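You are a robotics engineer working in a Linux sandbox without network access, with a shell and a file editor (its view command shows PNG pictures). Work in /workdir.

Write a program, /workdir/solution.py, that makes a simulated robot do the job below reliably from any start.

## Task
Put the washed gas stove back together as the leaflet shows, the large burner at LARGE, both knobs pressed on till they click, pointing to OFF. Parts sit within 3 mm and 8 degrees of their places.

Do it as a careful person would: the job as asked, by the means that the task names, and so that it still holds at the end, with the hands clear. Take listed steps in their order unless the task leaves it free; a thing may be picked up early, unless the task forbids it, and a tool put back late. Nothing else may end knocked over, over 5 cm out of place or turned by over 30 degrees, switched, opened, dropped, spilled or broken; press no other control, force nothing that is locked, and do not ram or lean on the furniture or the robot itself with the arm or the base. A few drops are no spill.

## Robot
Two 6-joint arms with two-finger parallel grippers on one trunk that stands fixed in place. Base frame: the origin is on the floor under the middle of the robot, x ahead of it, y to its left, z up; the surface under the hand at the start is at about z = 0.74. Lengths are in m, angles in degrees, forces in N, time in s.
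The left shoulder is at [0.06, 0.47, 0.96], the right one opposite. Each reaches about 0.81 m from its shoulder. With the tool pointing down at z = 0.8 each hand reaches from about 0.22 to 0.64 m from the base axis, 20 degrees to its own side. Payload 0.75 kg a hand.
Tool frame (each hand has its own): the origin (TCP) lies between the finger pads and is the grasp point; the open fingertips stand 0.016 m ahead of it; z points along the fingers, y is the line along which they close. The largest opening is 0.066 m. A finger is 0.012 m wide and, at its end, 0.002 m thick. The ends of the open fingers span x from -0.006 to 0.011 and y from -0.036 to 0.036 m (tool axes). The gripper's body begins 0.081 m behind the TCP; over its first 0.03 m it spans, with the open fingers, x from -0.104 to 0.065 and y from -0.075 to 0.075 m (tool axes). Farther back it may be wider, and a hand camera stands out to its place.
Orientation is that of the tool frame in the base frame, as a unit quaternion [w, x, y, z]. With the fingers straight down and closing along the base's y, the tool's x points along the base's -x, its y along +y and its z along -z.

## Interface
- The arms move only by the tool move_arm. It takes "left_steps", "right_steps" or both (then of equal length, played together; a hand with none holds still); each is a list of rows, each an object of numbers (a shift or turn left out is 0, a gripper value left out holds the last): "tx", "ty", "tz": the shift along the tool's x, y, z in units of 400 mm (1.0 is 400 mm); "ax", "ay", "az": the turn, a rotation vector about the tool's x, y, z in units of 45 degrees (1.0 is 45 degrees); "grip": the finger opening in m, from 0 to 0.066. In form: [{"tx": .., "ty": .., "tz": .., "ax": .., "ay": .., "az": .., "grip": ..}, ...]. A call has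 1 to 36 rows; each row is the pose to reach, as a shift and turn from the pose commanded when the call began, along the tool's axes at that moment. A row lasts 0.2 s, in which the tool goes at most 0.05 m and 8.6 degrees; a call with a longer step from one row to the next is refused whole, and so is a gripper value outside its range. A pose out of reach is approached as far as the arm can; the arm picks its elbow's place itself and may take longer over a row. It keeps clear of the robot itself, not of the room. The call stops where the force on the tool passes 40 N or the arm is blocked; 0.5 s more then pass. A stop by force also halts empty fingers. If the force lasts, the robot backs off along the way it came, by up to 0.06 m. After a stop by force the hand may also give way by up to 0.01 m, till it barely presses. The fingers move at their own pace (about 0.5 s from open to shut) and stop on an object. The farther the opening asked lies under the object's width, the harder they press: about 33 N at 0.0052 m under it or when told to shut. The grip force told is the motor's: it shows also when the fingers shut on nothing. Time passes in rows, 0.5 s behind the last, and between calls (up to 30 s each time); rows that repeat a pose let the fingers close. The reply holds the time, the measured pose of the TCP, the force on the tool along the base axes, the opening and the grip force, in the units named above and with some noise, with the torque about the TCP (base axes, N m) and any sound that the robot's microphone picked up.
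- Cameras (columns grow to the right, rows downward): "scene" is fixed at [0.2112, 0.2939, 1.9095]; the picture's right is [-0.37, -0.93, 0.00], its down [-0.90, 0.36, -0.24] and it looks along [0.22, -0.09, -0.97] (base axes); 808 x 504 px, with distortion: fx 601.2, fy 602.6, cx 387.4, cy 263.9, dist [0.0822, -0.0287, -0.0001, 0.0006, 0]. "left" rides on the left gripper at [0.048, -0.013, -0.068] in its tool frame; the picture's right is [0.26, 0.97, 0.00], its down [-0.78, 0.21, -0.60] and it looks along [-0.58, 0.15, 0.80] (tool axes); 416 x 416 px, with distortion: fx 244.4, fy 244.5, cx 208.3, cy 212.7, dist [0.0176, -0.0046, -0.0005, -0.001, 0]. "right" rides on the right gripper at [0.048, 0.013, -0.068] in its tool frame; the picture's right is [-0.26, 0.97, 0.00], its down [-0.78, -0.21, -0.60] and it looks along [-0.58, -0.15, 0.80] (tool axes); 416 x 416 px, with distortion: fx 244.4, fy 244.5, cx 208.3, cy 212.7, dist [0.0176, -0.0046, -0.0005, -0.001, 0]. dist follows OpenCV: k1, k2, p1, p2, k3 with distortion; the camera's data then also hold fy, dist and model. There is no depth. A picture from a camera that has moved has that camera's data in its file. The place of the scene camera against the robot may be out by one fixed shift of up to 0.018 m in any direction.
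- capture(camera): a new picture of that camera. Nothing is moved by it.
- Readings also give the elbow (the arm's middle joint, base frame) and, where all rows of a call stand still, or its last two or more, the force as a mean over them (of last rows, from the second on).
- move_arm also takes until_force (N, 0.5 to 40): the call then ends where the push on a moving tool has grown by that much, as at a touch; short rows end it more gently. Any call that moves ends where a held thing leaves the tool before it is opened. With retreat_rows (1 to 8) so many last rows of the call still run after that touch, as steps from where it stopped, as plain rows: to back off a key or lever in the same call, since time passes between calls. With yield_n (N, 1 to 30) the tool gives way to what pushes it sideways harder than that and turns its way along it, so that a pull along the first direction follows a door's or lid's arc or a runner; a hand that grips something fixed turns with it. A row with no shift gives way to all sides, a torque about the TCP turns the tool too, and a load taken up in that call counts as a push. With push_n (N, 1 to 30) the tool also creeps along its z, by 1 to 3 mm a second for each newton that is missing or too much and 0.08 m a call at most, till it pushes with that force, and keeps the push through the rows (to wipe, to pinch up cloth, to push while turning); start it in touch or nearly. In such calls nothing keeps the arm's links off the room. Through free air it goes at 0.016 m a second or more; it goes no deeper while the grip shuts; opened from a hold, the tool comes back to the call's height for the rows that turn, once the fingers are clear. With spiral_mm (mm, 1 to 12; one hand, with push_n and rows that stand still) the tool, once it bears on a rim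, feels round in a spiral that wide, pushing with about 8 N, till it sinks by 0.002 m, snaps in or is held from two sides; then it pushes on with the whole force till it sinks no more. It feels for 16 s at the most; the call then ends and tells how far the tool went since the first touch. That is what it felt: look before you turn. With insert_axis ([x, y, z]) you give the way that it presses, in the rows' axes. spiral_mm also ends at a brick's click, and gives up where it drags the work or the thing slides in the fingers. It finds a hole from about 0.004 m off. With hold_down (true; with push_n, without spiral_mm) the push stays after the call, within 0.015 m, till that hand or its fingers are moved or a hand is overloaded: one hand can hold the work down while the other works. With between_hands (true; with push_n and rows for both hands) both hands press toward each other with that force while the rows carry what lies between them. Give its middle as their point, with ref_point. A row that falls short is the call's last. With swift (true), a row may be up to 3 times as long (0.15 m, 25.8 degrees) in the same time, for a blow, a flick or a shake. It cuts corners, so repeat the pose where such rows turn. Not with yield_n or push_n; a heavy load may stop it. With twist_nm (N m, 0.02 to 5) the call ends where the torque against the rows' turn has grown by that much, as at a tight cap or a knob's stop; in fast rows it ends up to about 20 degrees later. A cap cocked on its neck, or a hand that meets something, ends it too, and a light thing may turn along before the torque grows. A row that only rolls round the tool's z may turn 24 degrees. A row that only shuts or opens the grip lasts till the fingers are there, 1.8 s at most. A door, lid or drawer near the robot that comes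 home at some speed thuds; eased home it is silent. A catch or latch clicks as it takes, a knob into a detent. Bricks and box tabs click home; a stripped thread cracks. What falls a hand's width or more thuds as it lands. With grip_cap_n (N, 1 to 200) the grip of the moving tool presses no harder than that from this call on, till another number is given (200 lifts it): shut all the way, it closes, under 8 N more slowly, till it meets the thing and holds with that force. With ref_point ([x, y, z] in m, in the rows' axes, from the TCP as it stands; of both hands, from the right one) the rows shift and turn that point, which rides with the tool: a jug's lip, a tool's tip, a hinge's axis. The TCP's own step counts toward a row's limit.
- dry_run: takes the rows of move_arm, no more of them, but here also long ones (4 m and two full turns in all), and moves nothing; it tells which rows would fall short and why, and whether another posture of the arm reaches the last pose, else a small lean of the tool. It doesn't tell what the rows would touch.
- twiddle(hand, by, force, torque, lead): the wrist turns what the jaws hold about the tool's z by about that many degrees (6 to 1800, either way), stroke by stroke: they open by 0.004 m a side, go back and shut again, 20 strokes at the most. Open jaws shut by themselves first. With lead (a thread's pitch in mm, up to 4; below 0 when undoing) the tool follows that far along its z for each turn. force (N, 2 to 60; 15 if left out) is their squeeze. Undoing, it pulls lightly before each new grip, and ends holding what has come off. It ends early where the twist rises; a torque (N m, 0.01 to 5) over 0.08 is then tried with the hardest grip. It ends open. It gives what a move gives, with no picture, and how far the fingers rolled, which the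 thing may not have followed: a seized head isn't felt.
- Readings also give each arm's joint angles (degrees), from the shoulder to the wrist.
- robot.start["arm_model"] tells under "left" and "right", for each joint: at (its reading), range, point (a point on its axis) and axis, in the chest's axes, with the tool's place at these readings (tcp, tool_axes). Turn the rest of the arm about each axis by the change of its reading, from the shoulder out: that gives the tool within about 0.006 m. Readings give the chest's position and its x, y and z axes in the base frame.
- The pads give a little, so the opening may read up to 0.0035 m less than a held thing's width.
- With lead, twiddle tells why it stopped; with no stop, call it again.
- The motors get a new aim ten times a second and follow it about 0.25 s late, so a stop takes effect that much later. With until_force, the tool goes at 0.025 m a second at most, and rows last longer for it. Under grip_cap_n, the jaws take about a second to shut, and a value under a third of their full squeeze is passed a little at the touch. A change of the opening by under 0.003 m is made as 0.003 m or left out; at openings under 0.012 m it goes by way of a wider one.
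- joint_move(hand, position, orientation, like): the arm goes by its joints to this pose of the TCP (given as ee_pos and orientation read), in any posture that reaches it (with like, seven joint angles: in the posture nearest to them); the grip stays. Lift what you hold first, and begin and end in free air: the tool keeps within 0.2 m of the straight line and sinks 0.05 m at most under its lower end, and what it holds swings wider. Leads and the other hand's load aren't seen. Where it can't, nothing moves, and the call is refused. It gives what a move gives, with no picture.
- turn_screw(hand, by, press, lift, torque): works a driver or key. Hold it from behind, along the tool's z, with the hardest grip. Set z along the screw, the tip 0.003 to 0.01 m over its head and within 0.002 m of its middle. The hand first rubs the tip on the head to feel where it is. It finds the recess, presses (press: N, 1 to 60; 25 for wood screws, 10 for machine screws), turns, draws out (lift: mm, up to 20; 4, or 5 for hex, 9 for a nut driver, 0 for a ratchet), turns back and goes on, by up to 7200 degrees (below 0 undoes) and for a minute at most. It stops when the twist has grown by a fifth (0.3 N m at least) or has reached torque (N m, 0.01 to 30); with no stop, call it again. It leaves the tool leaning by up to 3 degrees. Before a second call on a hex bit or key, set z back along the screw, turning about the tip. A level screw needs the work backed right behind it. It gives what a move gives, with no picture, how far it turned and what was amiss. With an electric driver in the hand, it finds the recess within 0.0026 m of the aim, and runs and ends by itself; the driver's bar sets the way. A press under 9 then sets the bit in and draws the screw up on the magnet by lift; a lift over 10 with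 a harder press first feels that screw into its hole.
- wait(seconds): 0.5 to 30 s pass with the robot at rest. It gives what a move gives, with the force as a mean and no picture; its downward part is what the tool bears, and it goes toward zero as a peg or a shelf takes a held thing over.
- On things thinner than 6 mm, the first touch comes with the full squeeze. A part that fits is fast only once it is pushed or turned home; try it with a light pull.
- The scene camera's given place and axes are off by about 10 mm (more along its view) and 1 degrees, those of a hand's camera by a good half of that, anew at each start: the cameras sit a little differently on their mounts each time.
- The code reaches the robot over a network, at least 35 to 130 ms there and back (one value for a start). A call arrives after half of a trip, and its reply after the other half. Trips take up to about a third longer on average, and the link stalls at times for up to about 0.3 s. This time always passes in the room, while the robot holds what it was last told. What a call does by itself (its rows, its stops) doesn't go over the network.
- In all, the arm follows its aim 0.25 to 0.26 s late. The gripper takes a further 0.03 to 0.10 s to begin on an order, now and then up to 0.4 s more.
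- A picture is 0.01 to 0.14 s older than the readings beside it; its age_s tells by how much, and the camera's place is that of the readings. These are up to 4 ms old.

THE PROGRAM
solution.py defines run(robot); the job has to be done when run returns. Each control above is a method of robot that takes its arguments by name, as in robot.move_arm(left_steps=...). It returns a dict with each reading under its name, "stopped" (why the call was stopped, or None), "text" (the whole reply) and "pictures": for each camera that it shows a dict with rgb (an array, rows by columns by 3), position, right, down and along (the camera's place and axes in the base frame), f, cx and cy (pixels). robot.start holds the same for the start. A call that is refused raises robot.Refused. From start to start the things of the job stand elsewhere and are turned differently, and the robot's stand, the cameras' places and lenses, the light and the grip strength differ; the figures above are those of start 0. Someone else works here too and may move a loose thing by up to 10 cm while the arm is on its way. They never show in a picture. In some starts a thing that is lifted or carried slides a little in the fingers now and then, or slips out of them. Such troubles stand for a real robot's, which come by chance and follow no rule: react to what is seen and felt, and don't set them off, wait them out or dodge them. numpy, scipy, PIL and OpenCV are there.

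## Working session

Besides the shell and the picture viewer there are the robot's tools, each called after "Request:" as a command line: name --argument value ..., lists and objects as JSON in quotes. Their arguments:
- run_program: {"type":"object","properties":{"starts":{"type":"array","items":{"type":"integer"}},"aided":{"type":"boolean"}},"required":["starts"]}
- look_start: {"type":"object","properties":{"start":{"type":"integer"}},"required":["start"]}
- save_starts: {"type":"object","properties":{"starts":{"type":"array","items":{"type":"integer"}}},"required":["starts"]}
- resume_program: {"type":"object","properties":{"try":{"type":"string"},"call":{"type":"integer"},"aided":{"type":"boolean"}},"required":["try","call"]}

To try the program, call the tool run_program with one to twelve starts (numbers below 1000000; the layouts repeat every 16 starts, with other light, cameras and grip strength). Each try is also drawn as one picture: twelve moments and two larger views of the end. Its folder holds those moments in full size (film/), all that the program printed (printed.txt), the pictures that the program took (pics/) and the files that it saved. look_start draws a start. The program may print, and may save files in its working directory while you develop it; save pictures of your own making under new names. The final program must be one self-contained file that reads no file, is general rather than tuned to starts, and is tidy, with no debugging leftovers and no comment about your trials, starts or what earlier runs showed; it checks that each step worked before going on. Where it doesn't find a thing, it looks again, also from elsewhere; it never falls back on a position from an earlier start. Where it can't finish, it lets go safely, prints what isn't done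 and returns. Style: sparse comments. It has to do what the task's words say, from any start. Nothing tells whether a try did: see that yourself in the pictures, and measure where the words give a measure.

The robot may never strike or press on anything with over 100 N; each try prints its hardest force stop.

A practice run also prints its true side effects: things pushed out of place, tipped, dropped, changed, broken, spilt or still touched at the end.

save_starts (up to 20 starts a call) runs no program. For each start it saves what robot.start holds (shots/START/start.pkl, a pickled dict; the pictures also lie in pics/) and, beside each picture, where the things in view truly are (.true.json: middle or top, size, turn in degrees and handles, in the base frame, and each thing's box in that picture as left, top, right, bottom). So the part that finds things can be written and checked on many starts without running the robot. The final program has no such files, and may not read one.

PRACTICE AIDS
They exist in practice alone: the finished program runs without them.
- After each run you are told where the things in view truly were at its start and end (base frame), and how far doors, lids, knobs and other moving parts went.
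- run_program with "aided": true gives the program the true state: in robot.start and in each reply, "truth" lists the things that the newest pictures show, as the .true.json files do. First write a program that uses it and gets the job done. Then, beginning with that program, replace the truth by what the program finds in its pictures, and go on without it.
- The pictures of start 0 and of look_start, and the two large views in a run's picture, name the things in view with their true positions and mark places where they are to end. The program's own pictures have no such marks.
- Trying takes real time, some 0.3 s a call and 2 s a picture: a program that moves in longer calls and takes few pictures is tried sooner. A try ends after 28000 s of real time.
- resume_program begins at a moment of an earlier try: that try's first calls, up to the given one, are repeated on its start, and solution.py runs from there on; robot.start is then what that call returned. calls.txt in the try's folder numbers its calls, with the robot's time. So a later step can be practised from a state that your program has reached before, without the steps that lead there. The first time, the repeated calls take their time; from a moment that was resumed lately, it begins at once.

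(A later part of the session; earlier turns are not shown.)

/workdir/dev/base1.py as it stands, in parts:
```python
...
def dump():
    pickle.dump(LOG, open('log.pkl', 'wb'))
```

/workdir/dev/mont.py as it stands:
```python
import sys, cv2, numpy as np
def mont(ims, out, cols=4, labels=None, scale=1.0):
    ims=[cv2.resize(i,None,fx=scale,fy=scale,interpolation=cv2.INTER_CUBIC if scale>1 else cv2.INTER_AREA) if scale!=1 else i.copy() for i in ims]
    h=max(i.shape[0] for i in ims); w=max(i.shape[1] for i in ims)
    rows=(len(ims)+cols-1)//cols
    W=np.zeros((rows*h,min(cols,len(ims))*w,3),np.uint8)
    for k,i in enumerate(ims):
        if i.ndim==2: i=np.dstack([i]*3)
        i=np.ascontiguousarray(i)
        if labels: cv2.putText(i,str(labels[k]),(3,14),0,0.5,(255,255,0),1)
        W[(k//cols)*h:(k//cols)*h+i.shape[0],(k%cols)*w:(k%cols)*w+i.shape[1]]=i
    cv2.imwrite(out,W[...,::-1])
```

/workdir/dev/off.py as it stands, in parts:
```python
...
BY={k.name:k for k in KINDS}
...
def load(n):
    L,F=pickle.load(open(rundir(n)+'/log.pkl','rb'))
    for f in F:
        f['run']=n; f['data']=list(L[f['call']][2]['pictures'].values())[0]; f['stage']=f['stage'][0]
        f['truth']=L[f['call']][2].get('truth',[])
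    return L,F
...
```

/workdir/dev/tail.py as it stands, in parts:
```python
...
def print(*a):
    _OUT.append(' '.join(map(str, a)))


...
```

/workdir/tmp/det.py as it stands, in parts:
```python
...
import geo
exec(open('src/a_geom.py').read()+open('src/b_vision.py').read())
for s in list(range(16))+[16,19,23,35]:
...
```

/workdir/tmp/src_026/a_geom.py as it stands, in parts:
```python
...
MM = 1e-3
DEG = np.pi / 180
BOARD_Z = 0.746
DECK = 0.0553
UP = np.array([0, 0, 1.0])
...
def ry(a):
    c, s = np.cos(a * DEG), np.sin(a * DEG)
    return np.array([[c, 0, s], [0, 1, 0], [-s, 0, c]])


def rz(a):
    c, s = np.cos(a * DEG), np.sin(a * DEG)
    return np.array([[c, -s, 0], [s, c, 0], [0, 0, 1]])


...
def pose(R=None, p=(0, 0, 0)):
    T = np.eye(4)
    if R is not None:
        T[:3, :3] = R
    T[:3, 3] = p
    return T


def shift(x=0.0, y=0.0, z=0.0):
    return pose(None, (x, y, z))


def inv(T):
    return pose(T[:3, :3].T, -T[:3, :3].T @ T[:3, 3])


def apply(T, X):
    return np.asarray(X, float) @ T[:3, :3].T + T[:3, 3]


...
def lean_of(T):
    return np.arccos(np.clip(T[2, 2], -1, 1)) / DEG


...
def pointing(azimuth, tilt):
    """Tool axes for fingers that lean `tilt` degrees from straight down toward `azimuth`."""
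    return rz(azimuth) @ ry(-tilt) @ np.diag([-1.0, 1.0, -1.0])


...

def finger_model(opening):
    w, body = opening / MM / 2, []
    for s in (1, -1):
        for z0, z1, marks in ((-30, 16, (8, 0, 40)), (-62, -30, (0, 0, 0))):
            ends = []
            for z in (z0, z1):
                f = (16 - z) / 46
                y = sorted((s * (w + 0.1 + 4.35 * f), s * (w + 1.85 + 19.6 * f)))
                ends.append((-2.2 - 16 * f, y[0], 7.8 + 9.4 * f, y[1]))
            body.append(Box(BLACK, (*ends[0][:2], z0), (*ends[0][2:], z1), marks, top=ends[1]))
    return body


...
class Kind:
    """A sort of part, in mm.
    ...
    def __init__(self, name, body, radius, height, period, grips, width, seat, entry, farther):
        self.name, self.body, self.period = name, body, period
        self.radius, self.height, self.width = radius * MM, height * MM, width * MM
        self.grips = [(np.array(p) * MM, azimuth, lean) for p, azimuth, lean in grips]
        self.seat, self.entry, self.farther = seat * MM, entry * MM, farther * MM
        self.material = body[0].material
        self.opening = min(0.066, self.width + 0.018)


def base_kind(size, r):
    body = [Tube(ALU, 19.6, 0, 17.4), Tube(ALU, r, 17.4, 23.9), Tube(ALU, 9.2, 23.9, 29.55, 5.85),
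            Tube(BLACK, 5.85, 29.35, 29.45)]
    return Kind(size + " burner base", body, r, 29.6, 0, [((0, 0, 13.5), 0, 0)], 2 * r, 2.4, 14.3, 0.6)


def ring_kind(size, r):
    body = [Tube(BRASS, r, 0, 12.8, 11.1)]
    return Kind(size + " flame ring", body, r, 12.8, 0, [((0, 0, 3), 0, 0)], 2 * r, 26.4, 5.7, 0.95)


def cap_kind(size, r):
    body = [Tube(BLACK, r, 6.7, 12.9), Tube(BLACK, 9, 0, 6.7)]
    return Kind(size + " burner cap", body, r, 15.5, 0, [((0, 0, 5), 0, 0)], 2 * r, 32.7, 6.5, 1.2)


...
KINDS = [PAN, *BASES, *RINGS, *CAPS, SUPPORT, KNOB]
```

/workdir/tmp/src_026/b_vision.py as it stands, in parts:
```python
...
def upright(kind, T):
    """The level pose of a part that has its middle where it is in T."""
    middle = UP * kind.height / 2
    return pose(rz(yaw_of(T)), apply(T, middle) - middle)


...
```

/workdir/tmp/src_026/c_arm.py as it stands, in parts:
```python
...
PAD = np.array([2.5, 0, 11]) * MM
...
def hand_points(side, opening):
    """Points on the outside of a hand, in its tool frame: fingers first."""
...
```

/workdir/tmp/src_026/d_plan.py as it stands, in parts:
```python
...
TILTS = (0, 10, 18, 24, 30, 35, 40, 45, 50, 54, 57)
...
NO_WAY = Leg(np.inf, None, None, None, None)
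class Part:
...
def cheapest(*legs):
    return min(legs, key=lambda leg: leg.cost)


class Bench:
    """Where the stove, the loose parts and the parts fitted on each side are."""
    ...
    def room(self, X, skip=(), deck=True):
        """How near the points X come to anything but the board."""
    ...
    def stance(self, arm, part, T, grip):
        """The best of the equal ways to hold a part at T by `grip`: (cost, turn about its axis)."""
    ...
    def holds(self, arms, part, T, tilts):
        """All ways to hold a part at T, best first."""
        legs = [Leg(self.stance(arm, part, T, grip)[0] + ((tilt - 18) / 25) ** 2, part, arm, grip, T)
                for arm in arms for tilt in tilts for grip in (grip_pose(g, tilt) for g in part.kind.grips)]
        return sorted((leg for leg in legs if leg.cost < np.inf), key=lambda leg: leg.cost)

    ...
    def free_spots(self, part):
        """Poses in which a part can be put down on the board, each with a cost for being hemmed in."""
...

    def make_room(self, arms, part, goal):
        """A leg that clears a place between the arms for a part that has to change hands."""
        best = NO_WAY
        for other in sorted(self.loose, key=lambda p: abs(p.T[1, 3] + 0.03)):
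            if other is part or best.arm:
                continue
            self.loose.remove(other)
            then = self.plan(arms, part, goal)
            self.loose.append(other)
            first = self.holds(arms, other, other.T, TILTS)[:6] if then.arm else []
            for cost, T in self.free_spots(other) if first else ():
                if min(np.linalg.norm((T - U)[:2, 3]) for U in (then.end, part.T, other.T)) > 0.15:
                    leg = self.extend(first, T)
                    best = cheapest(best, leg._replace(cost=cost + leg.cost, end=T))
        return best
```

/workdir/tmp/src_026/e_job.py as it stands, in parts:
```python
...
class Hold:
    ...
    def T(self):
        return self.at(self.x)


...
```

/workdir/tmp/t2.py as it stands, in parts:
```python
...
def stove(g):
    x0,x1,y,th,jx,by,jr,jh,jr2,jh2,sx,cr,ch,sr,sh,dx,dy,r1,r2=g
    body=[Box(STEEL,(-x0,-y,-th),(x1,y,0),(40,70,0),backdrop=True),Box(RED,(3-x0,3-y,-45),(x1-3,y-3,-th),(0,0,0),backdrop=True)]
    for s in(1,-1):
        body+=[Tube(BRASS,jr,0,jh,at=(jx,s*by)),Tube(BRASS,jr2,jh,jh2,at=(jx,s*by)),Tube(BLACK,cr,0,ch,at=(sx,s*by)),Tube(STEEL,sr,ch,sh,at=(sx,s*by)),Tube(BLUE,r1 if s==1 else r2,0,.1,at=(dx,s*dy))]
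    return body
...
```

```bash
cd /workdir; cat > tmp/p.py <<'E'
import sys,pickle,cv2,numpy as np; sys.path.insert(0,'/workdir/dev')
from mont import mont
run=sys.argv[1]; L,F=pickle.load(open(run+'/log.pkl','rb')); tr=open(run+'/trace.txt').read().split('\n')
key=sys.argv[2]
calls=[int(c) for c in key.split(',')] if key[0].isdigit() else [int(l[:3]) for l in tr if any(k in l for k in key.split('|'))]
ims=[np.asarray(list(L[c][2]['pictures'].values())[0]['rgb']) for c in calls]
ims=[np.clip(255*(i/255.)**0.7,0,255).astype(np.uint8)[::-1,::-1] for i in ims]
if len(sys.argv)>5:
    x0,y0,x1,y1=map(int,sys.argv[5].split(',')); ims=[i[y0:y1,x0:x1] for i in ims]
mont(ims,'/workdir/tmp/a.png',int(sys.argv[3]),calls,float(sys.argv[4]))
E
grep -h "pic \|TIP\|!!" runs/030_start5601/trace.txt | cut -c1-170; python3 tmp/p.py runs/030_start5601 "pic near" 3 1.4 90,200,330,416; cp tmp/a.png tmp/b.png;  python3 tmp/p.py runs/030_start5600 "pic near" 3 1.4 90,200,330,416
```

```text
TIP large burner base left t1 57 t2 -59 h 44 [-73.6  53.6  76.6  68.5  66.4  56.1]
 71   pic held [-0.2 -0.6 -2. ]
 75   pic free [-0.6 -1.3  0.3]
 78   pic far
 80   pic near
TIP small burner base left t1 57 t2 -59 h 44 [-67.2  51.   82.4  55.9  80.5  44.7]
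 95   pic held [-0.4  0.   0.1]
 99   pic free [-0.1 -1.2 -0.1]
101   pic far
103   pic near
TIP large flame ring left t1 54 t2 -62 h 52 [-64.4  41.9 104.   62.3  74.7  34.1]
120   pic held [-0.2  0.4 -1.4]
124   pic free [-0.6  0.5  0.9]
126   pic far
128   pic near
TIP small flame ring left t1 54 t2 -62 h 52 [-57.1  35.3 121.4  71.7  67.3  25.1]
143   pic held [ 0.1  0.5 -1.1]
147   pic free [-0.6  0.  -0.1]
150   pic far
152   pic near
TIP large burner cap left t1 57 t2 -59 h 44 [-39.5  37.7 114.1  50.2  75.4  25.1]
165   pic held [-0.1  0.6 -1.5]
169   pic free [-0.2  0.7 -0.5]
171   pic far
173   pic near
TIP small burner cap right t1 57 t2 -59 h 44 [51.1 52.9 78.1 82.2 48.  60.7]
188    !! stopped in row 9 (right hand): the held thing left the tool; the commanded pose is now the measured one ['stopped in row 9 (right hand): the held thing left the
TIP knob left t1 57 t2 -59 h 44 [ 25.1  42.  103.2 -29.7  88.6 -19.2]
207   pic held [-0.1  1.   0. ]
211   pic free [ 1.3  0.4 -0.5]
213   pic far
216   pic near
TIP knob left t1 18 t2 -62 h 52 [ -0.4  29.7 141.7 -86.2  62.2  -9.8]
231    !! stopped in row 3 (left hand): the force on the tool passed its limit at 50 N (the readings are from after the stop); the commanded pose is now the measured one 
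```

View /workdir/tmp/b.png

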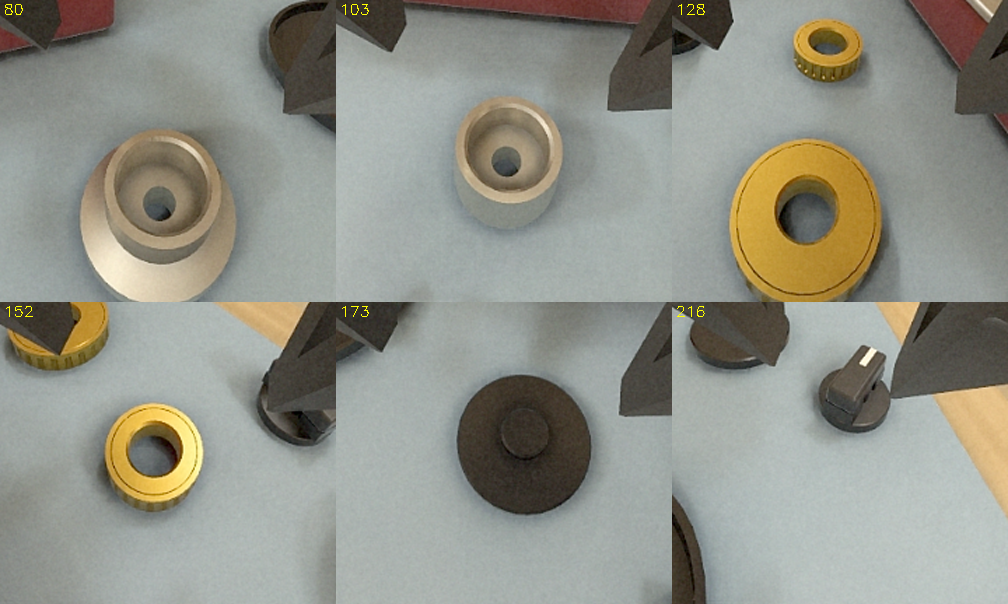

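View /workdir/tmp/a.png

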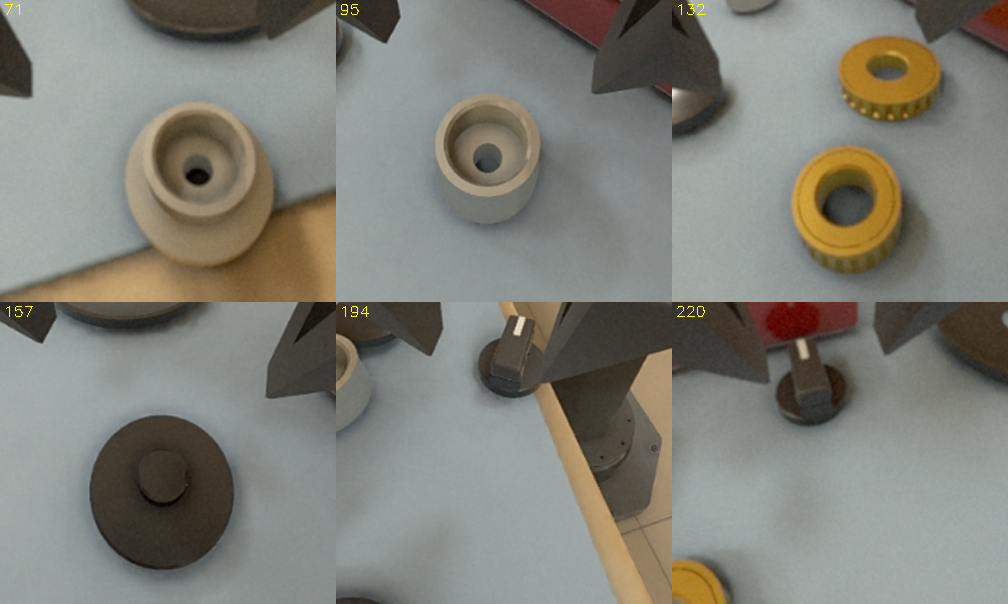

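```bash
cd /workdir; grep -n "ring" -A14 runs/030_start5601/trace.txt | grep -v survey | cut -c1-130 | sed -n '12,60p' | grep "sight\|hold\|pic\|PICK"; python3 tmp/p.py runs/030_start5601 115,120,124,128,138,143,147,152 4 1.5 100,170,320,410
```

```text
28- 80 PICK small burner base left tilt 57 t=250
29- 82   sight [0. 0. 0.] z 0.1 pad [ 2.  -0.4 82.9] m 0.96/107
30- 84   sight [ 0.   0.  -0.3] z -0.3 pad [-0.   0.5 44.4] m 0.58/165
38:103 PICK large flame ring left tilt 54 t=302
39-106   sight [ 0.   0.  -0.3] z -2.0 pad [ 5.3  1.2 84.6] m 0.71/59
40-109   sight [0.  0.  1.3] z -0.3 pad [-1.5 -1.2 32. ] m 0.79/137
41-113   sight [0.  0.  1.8] z 0.1 pad [ 0.   0.7 11.6] m 0.71/124
42-116   hold [-0.4  0.2  0.3  0.3 -0.6  0. ] lean 0.4 w 53.2 m 0.72
43-120   pic held [-0.2  0.4 -1.4]
44-124   pic free [-0.6  0.5  0.9]
45-126   pic far
46-128   pic near
48:128 PICK small flame ring left tilt 54 t=360
49-130   sight [ 0.  0. -0.] z -0.5 pad [ 3.4 -0.2 82.6] m 0.93/38
50-133   sight [0.  0.  0.1] z -0.4 pad [ 0.7 -0.1 34. ] m 0.76/106
51-136   sight [0.  0.  0.1] z -0.4 pad [-0.3 -0.7 11.6] m 0.65/96
52-139   hold [-0.6  0.   0.3 -0.2 -1.   0. ] lean 0.5 w 38.6 m 0.76
53-143   pic held [ 0.1  0.5 -1.1]
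54-147   pic free [-0.6  0.  -0.1]
55-150   pic far
56-152   pic near
58-152 PICK large burner cap left tilt 57 t=413
59-154   sight [0.  0.  0.6] z -0.5 pad [ 1.6  1.3 83.9] m 0.95/54
60-156   sight [0.  0.  1.2] z 0.1 pad [ 1.4 -0.7 34.4] m 0.73/114
61-158   sight [0.  0.  1.9] z 0.8 pad [ 0.2 -1.  13.1] m 0.51/100
62-161   hold [ 0.2 -0.1 -0.1  0.7 -2.9  0. ] lean 2.5 w 56.7 m 0.64Traceback (most recent call last):
  File "/workdir/tmp/p.py", line 6, in <module>
    ims=[np.asarray(list(L[c][2]['pictures'].values())[0]['rgb']) for c in calls]
                    ~~~~~~~~~~~~~~~~~~~~~~~~~~~~~~~~~~^^^
IndexError: list index out of range
```

```bash
cd /workdir; python3 tmp/p.py runs/030_start5601 109,120,124,128,133,143,147,152 4 1.4 90,170,330,416
```

```text
(no output)
```

View /workdir/tmp/a.png

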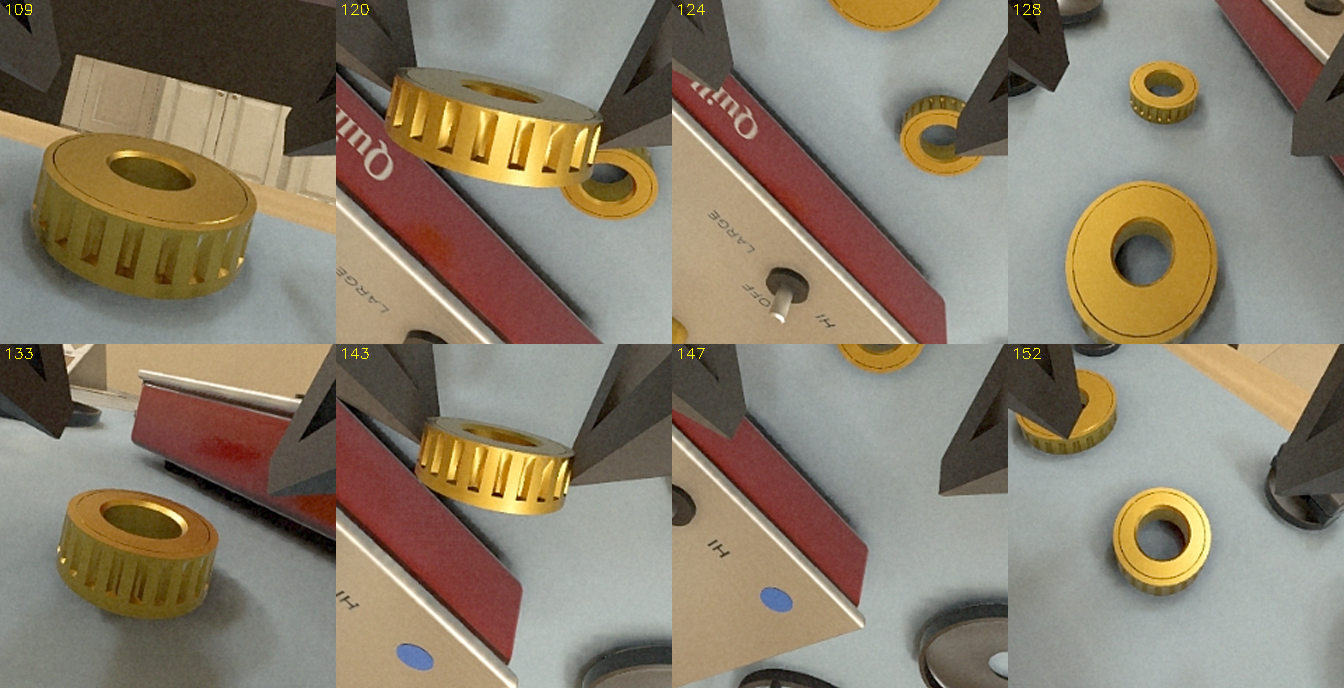

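```bash
cd /workdir; cat dev/off.py | head -40; python3 - <<'E'
import pickle,numpy as np
np.set_printoptions(suppress=True,precision=3,linewidth=200)
L,F=pickle.load(open('/workdir/runs/030_start5601/log.pkl','rb'))
for i in range(226,236):
    n,kw,r=L[i]; print(i,n,len(kw.get('left_steps',[])),r['left_ee_pos'],r['left_orientation'],r['left_contact_force'],r['left_moment'],r['left_joint angles'],r['left_elbow'],r['clock'])
E
ls runs/030_start5601/film
```

```text
"""offline helpers: load(run) -> records with pictures and scenes rebuilt from the present sources"""
import sys,glob,pickle,time; sys.path.insert(0,'/workdir/dev')
from mont import mont
OFFLINE=True
exec(''.join(open(f).read()+'\n' for f in sorted(glob.glob('/workdir/src/*.py'))))
_t=open('/workdir/dev/tail.py').read(); exec(_t[_t.index('def _draw'):])
np.set_printoptions(suppress=True,linewidth=200,precision=2)
BY={k.name:k for k in KINDS}
draw=_draw
def rundir(s): return sorted(glob.glob('/workdir/runs/*_start%s'%s))[-1] if '_' not in str(s) else glob.glob('/workdir/runs/%03d_start%s'%(int(s.split('_')[0]),s.split('_')[1]))[0]
def load(n):
    L,F=pickle.load(open(rundir(n)+'/log.pkl','rb'))
    for f in F:
        f['run']=n; f['data']=list(L[f['call']][2]['pictures'].values())[0]; f['stage']=f['stage'][0]
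        f['truth']=L[f['call']][2].get('truth',[])
    return L,F
def scene_of(f,bodies={}):
    return [(bodies[n] if n in bodies else BY[n].body if n in BY else TABLE if n=='table' else stove_model(1) if n=='stove' else finger_model(f['arm'][1]),T) for n,T in f['scene']]
def six(T): return np.r_[T[:3,3]*1e3,rotvec(T[:3,:3])/DEG]
226 move_arm 3 [0.3213, 0.1631, 0.7781] [0.148, 0.28, 0.947, -0.053] [-0.8, 1.0, 7.5] [0.06, 0.15, -0.02] [52.0, 22.7, 0.0, 122.2, -15.6, 18.4, 33.1] [0.1651, 0.335, 1.2141] 578.1
227 move_arm 8 [0.3194, 0.1644, 0.803] [0.143, 0.28, 0.948, -0.051] [-0.2, -0.2, -0.4] [-0.05, -0.04, 0.02] [52.0, 18.6, 0.0, 121.9, -12.0, 23.1, 29.3] [0.1541, 0.3501, 1.225] 580.3
00_0s.png
01_25s.png
02_57s.png
03_88s.png
04_117s.png
05_154s.png
06_205s.png
07_260s.png
08_336s.png
09_427s.png
10_531s.png
11_624s.pngTraceback (most recent call last):
  File "<stdin>", line 5, in <module>
KeyError: 'left_ee_pos'
```

```bash
cd /workdir; cat > tmp/q.py <<'E'
import sys; sys.path.insert(0,'/workdir/dev')
from off import *
np.set_printoptions(suppress=True,precision=3,linewidth=200)
L,F=pickle.load(open('/workdir/runs/030_start5601/log.pkl','rb'))
S=pose(rz(0),(0.582+0.0065,0.193,BOARD_Z+DECK))
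for i in range(226,236):
    n,kw,r=L[i]
    if 'left_ee_pos' not in r: continue
    print(i,n,len(kw.get('left_steps',[])),r['left_ee_pos'],r['left_contact_force'],r['left_moment'],r['left_joint angles'],r['left_elbow'],r['clock'])
    w,*xyz=r['left_orientation']; T=pose(Rotation.from_quat([*xyz,w]).as_matrix(),r['left_ee_pos']); print('   z axis',T[:3,2],'x axis',T[:3,0],'wrist',apply(T,[0,0,-0.2]),'back',apply(T,[-0.104,0,-0.11]))
E
python3 tmp/q.py; sed -n '/^216 PICK/,$p' runs/030_start5601/trace.txt | cut -c1-200
```

```text
226 move_arm 3 [0.3213, 0.1631, 0.7781] [-0.8, 1.0, 7.5] [0.06, 0.15, -0.02] [52.0, 22.7, 0.0, 122.2, -15.6, 18.4, 33.1] [0.1651, 0.335, 1.2141] 578.1
   z axis [ 0.251 -0.183 -0.951] x axis [-0.799  0.515 -0.31 ] wrist [0.271 0.2   0.968] back [0.377 0.13  0.915]
227 move_arm 8 [0.3194, 0.1644, 0.803] [-0.2, -0.2, -0.4] [-0.05, -0.04, 0.02] [52.0, 18.6, 0.0, 121.9, -12.0, 23.1, 29.3] [0.1541, 0.3501, 1.225] 580.3
   z axis [ 0.243 -0.177 -0.954] x axis [-0.802  0.516 -0.3  ] wrist [0.271 0.2   0.994] back [0.376 0.13  0.939]
229 move_arm 36 [0.3089, 0.288, 0.9241] [0.6, -0.6, -0.6] [0.05, -0.06, -0.01] [1.5, 1.4, 0.0, 141.2, 72.7, 66.7, 39.7] [0.127, 0.4679, 1.2581] 588.3
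   z axis [-0.    -0.876 -0.481] x axis [-0.028 -0.481  0.876] wrist [0.309 0.463 1.02 ] back [0.312 0.434 0.886]
230 move_arm 15 [0.3145, 0.2929, 0.8191] [-2.9, -0.3, 8.7] [1.52, 0.0, 0.45] [0.0, 25.8, 0.0, 142.5, 87.1, 62.9, 13.2] [0.244, 0.4699, 1.204] 591.9
   z axis [ 0.049 -0.889 -0.455] x axis [ 0.026 -0.454  0.89 ] wrist [0.305 0.471 0.91 ] back [0.306 0.438 0.777]
231 move_arm 6 [0.3164, 0.2927, 0.8195] [-1.3, -1.2, 8.7] [1.38, -0.09, 0.12] [-0.1, 25.9, 0.0, 142.5, 87.6, 62.9, 13.3] [0.244, 0.4699, 1.204] 593.0
   z axis [ 0.057 -0.889 -0.455] x axis [ 0.033 -0.453  0.891] wrist [0.305 0.47  0.91 ] back [0.307 0.438 0.777]
232 move_arm 10 [0.3192, 0.2922, 0.8632] [-0.7, 0.1, -0.8] [0.05, -0.01, -0.02] [-0.1, 15.8, 0.0, 143.2, 83.4, 64.0, 22.3] [0.1989, 0.47, 1.2321] 595.6
   z axis [ 0.065 -0.893 -0.445] x axis [ 0.013 -0.446  0.895] wrist [0.306 0.471 0.952] back [0.311 0.437 0.819]
233 joint_move 0 [0.3169, 0.2921, 0.9272] [0.2, -0.4, -1.2] [0.0, -0.03, 0.02] [-0.2, 1.7, 0.0, 142.3, 76.7, 66.9, 39.0] [0.1278, 0.4699, 1.2581] 596.6
   z axis [ 0.062 -0.895 -0.441] x axis [ 0.022 -0.441  0.897] wrist [0.305 0.471 1.015] back [0.308 0.436 0.882]
234 move_arm 36 [0.3208, 0.1634, 0.8422] [0.9, 0.2, 0.6] [0.02, 0.03, -0.01] [51.8, 13.0, 0.0, 120.5, -9.1, 29.5, 26.3] [0.1378, 0.3712, 1.2389] 604.5
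   z axis [ 0.244 -0.185 -0.952] x axis [-0.802  0.513 -0.305] wrist [0.272 0.2   1.033] back [0.377 0.13  0.979]
235 move_arm 7 [0.3202, 0.1638, 0.7977] [0.8, -0.3, -0.5] [-0.03, 0.05, -0.03] [51.9, 19.5, 0.0, 122.1, -12.3, 21.6, 29.7] [0.156, 0.3472, 1.2232] 606.4
   z axis [ 0.244 -0.184 -0.952] x axis [-0.8    0.517 -0.305] wrist [0.271 0.201 0.988] back [0.377 0.13  0.934]
216 PICK knob left tilt 18 t=557
219   sight [ 0.   0.  -0.5] z -0.7 pad [ 2.8  5.4 81.5] m 0.82/158
221   sight [ 0.  0. -0.] z -0.3 pad [-0.4  0.7 37.5] m 0.79/161
225   sight [0.  0.  3.2] z 3.0 pad [-0.3 -1.3 18.2] m 0.27/160
228   hold [ 0.6  0.1 -2.6  0.3 -0.9  0.7] lean 1.2 w 13.8 m 0.82
231    !! stopped in row 3 (left hand): the force on the tool passed its limit at 50 N (the readings are from after the stop); the commanded pose is now the measured one ['stopped in row 3 (left hand)
MISS the left arm was stopped: stopped in row 3 (left hand): the force on the tool passed its limit at 50 N (the readings are from after the stop); the commanded pose is now the measured one
cpu 69 s, pictures 82
```

```bash
cd /workdir; cat > tmp/collect.py <<'E'
# first sights of upright parts from earlier logs -> tmp/upright.pkl
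import sys; sys.path.insert(0,'/workdir/dev')
from off import *
out=[]
for d in sorted(glob.glob('/workdir/runs/02[0-5]_*/log.pkl'))+sorted(glob.glob('/workdir/runs/030_*/log.pkl')):
    run=d.split('/')[-2].replace('start','')
    L,F=load(run); last=None; k=0
    for f in F:
        if f['stage']=='sight':
            k=k+1 if last==f['scene'][0][0] else 0
            last=f['scene'][0][0]
            if k<2 and any(s in last for s in ('cap','ring','base')) and f['cam'] is not None:
                out.append(dict(run=run,call=f['call'],k=k,name=last,data=f['data'],cam=f['cam'],scene=f['scene'],arm=f['arm'],match=f['match'][0]))
        else: last=None
pickle.dump(out,open('/workdir/tmp/upright.pkl','wb')); print(len(out))
E
python3 tmp/collect.py; ls -la tmp/upright.pkl
```

```text
535
-rw-r--r-- 1 agent agent 279512588 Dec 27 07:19 tmp/upright.pkl
```

```bash
cd /workdir; python3 - <<'E'
import re
p='src/a_geom.py'; s=open(p).read()
s=s.replace('''def finger_model(opening):''','''class Turned:
    """Another solid, moved to the pose T."""

    def __init__(self, solid, T):
        self.solid, self.T, self.material = solid, T, solid.material

    def hit(self, eye, d):
        return self.solid.hit(apply(inv(self.T), eye), d @ self.T[:3, :3])

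    def edges(self, eye):
        P, steps = self.solid.edges(apply(inv(self.T), eye))
        return apply(self.T, P), steps @ self.T[:3, :3].T


def finger_model(opening):''')
s=s.replace('''        self.opening = min(0.066, self.width + 0.018)

''','''        self.opening = min(0.066, self.width + 0.018)
        self.proper, self.lie, self.falls = self, np.eye(4), []

    def may_fall(self, waist, *leans):
        """Adds the shapes in which the part can lie after a fall; its widest disc is `waist` over its foot."""
        for lean in leans:
            T = pose(ry(lean) @ rz(90)) @ shift(z=-waist * MM)
            z = apply(T, np.vstack([solid.points for solid in self.body] + [UP * self.height]))[:, 2] / MM
            T = shift(z=-z.min() * MM) @ T
            grips = [((0, 0, max(1.5, -z.min() - 7)), azimuth, 0) for azimuth in (0, 180)]
            fall = Kind(self.name, [Turned(solid, T) for solid in self.body], self.radius / MM, np.ptp(z),
                        360 * (lean < 180), grips, 2 * self.radius / MM, 0, 0, 0)
            fall.proper, fall.lie = self, T
            self.falls.append(fall)
        return self

''')
s=s.replace('''    return Kind(size + " burner base", body, r, 29.6, 0, [((0, 0, 13.5), 0, 0)], 2 * r, 2.4, 14.3, 0.6)''','''    kind = Kind(size + " burner base", body, r, 29.6, 0, [((0, 0, 13.5), 0, 0)], 2 * r, 2.4, 14.3, 0.6)
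    return kind.may_fall(20.6, 180, np.arctan2(17.4, r - 19.6) / DEG)''')
s=s.replace('''2 * r, 26.4, 5.7, 0.95)''','''2 * r, 26.4, 5.7, 0.95).may_fall(6.4, 180, 90)''')
s=s.replace('''2 * r, 32.7, 6.5, 1.2)''','''2 * r, 32.7, 6.5, 1.2).may_fall(9.8, 180)''')
open(p,'w').write(s)

p='src/d_plan.py'; s=open(p).read()
s=s.replace('''    def make_room(self''','''    def righting(self, arms, part):
        """A leg that turns a fallen part so far that it drops on its foot; it ends with a pose of the tool."""
        outside, best = np.vstack([solid.points for solid in part.kind.proper.body]), NO_WAY
        spots = [(cost + np.linalg.norm((apply(inv(self.stove), T[:3, 3])[:2] + [0.18, 0]) / [0.04, 0.3]) ** 2, T)
                 for cost, T in self.free_spots(part)]
        for leg in self.holds(arms, part, part.T, TILTS):
            held = inv(leg.grip) @ part.kind.lie
            tool = min((pose(pointing(0, tilt)) @ shift(*-PAD) for tilt in range(-60, 46, 5)),
                       key=lambda T: lean_of(T @ held))
            lean, hand = lean_of(tool @ held), apply(tool, hand_points(leg.arm.side, 0.066))
            tool = shift(z=max(-apply(tool @ held, outside)[:, 2].min(), 8 * MM - hand[:, 2].min())) @ tool
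            for cost, T in sorted(spots, key=lambda spot: spot[0]) if lean < 72 else ():
                cost += leg.cost + lean / 3
                if cost < best.cost:
                    more, turn = self.stance(leg.arm, part, T, tool)
                    best = cheapest(best, leg._replace(cost=cost + more, end=T @ pose(rz(turn)) @ tool))
        return best

    def make_room(self''')
open(p,'w').write(s)
E
cat > tmp/r1.py <<'E'
import sys; sys.path.insert(0,'/workdir/dev')
from off import *
class A(Arm):
    def __init__(s,name):
        s.name,s.side=name,1 if name=='left' else -1; s.shoulder=np.array([0.06,0.47*s.side,0.96]); s.offsets=np.zeros(6); s.hold=None
arms=[A('left'),A('right')]
rng=np.random.default_rng(0)
for k in KINDS:
    for f in k.falls: print(k.name,round(lean_of(f.lie)),f.lie[:3,3]*1e3,f.height*1e3,f.grips[0][0]*1e3,f.opening)
bad=0;n=0
for d in sorted(glob.glob('/workdir/runs/02[2-4]_*/snap.pkl')):
    for s in pickle.load(open(d,'rb')):
        kind=BY[s['kind']]
        if not kind.falls or rng.random()>0.5: continue
        b=Bench(s['stove'],s['large']); b.loose=[Part(BY[n_],T) for n_,T in s['loose']]; b.fitted={k:[Part(BY[n_],T) for n_,T in v] for k,v in s['fitted'].items()}
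        fall=kind.falls[rng.integers(len(kind.falls))]
        while 1:
            T=b.stove@shift(rng.uniform(-0.29,-0.12),rng.uniform(-0.38,0.38),-DECK)@pose(rz(rng.uniform(0,360)))
            if b.room(T[None,:3,3])>kind.radius: break
        p=Part(fall,T); b.loose.append(p); t=time.time(); leg=b.righting(arms,p); n+=1
        if leg.arm: print(kind.name,round(lean_of(fall.lie)),T[:2,3],leg.arm.name,'c %.1f'%leg.cost,'t1 %.0f'%(180-lean_of(leg.grip)),'lean %.0f'%lean_of(leg.end@inv(leg.grip)@fall.lie),apply(inv(b.stove)@leg.end,PAD)*1e3+[0,0,55.3],'%.1fs'%(time.time()-t))
        else: bad+=1; print(kind.name,round(lean_of(fall.lie)),T[:2,3],'NONE',len(b.holds(arms,p,p.T,TILTS)),'%.1fs'%(time.time()-t))
print(bad,n)
E
python3 tmp/r1.py
```

```text
large burner base 180 [-0.   0.  29.6] 29.600000000000005 [0. 0. 2.] 0.066
large burner base 64 [-18.51   0.    17.61] 53.342044803475474 [ 0.    0.   19.65] 0.066
small burner base 180 [-0.   0.  29.6] 29.600000000000005 [0. 0. 2.] 0.0601
small burner base 85 [-20.53   0.    19.53] 42.482657562580805 [ 0.    0.   14.24] 0.0601
large flame ring 180 [-0.   0.  12.8] 12.800000000000008 [0.  0.  1.5] 0.066
large flame ring 90 [-6.4   0.   27.19] 54.38196463277863 [ 0.    0.   20.19] 0.066
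small flame ring 180 [-0.   0.  12.8] 12.800000000000004 [0.  0.  1.5] 0.057999999999999996
small flame ring 90 [-6.4   0.   19.99] 39.97563308076383 [ 0.    0.   12.99] 0.057999999999999996
large burner cap 180 [-0.   0.  15.5] 15.5 [0.  0.  1.5] 0.066
small burner cap 180 [-0.   0.  15.5] 15.5 [0.  0.  1.5] 0.062
small burner base 180 [0.27 0.37] NONE 14 0.4s
large burner base 180 [ 0.4  -0.15] right c 30.7 t1 54 lean 66 [-198.1  -178.6    46.73] 2.8s
small burner base 180 [0.34 0.05] left c 30.5 t1 50 lean 70 [-191.05  214.25   46.73] 2.0s
large flame ring 90 [0.26 0.33] left c 16.6 t1 0 lean 30 [-197.2    -9.2    46.73] 1.1s
small flame ring 180 [0.36 0.12] left c 29.4 t1 54 lean 66 [-190.     30.     46.73] 1.4s
small burner base 85 [0.37 0.49] left c 6.3 t1 24 lean 1 [-191.05  -19.45   46.73] 1.6s
large flame ring 90 [0.34 0.27] left c 8.8 t1 30 lean 0 [-197.2    -9.2    46.73] 1.3s
small flame ring 90 [0.3  0.45] left c 5.1 t1 30 lean 0 [-190.    -10.     46.73] 1.0s
large burner cap 180 [ 0.44 -0.14] right c 30.6 t1 54 lean 66 [-199.1  -184.6    46.73] 3.4s
small burner cap 180 [0.36 0.42] left c 29.7 t1 54 lean 66 [-192.     48.     46.73] 2.0s
small burner cap 180 [ 0.36 -0.03] left c 29.7 t1 54 lean 66 [-192.     48.     46.73] 3.6s
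small burner base 85 [0.4  0.48] left c 5.3 t1 24 lean 1 [-191.05   19.5    46.73] 1.3s
large flame ring 90 [0.47 0.47] left c 7.9 t1 35 lean 0 [-197.2    89.2    33.87] 1.8s
large burner cap 180 [0.44 0.24] left c 29.8 t1 54 lean 66 [-199.1    93.5    46.73] 2.4s
large burner base 64 [0.37 0.19] left c 5.4 t1 24 lean 0 [-166.2   268.     20.79] 1.2s
large flame ring 90 [0.42 0.34] left c 18.5 t1 0 lean 45 [-197.2    -9.2    22.34] 0.6s
small flame ring 180 [0.47 0.36] left c 29.7 t1 54 lean 66 [-190.     70.     46.73] 1.3s
small burner base 85 [ 0.42 -0.19] right c 5.5 t1 24 lean 1 [-191.05 -214.2    46.73] 1.5s
small flame ring 90 [0.27 0.36] NONE 0 0.1s
small burner cap 180 [ 0.4  -0.17] right c 30.3 t1 54 lean 66 [-192.   -218.     46.73] 2.7s
large burner base 64 [0.27 0.04] left c 5.2 t1 10 lean 1 [-166.2   268.     33.87] 1.8s
large burner cap 180 [0.31 0.45] left c 30.6 t1 54 lean 66 [-199.1    31.7    46.73] 2.9s
large burner base 180 [0.41 0.49] left c 30.0 t1 54 lean 66 [-198.1   -82.9    46.73] 2.4s
small burner base 85 [ 0.45 -0.12] right c 5.4 t1 30 lean 0 [-191.05 -136.3    33.87] 0.8s
large flame ring 90 [0.41 0.06] right c 6.1 t1 30 lean 0 [-197.2  -140.4    46.73] 1.5s
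large burner cap 180 [ 0.45 -0.11] left c 30.6 t1 54 lean 66 [-199.1     0.8    46.73] 3.8s
small burner cap 180 [0.39 0.59] left c 29.5 t1 54 lean 66 [-192.     10.     46.73] 2.3s
large burner base 64 [0.35 0.45] left c 4.5 t1 24 lean 0 [-198.1    44.7    20.79] 1.4s
large flame ring 90 [ 0.35 -0.07] right c 5.6 t1 30 lean 0 [-197.2   -74.8    46.73] 2.5s
large burner base 64 [0.29 0.05] right c 4.6 t1 24 lean 0 [-198.1  -242.4    20.79] 1.9s
small flame ring 90 [ 0.35 -0.18] right c 5.1 t1 30 lean 0 [-190.   -210.     46.73] 1.7s
small burner cap 180 [0.4  0.49] left c 29.6 t1 54 lean 66 [-192.     48.     46.73] 2.2s
large burner base 64 [0.3  0.16] left c 3.9 t1 24 lean 0 [-166.2   268.     20.79] 1.2s
large flame ring 90 [ 0.46 -0.06] left c 5.2 t1 35 lean 0 [-197.2    23.6    33.87] 2.4s
small flame ring 180 [ 0.46 -0.13] right c 30.6 t1 54 lean 66 [-190.   -170.     46.73] 2.0s
small burner cap 180 [ 0.36 -0.15] left c 30.2 t1 50 lean 70 [-192.     86.     46.73] 3.3s
2 36
```

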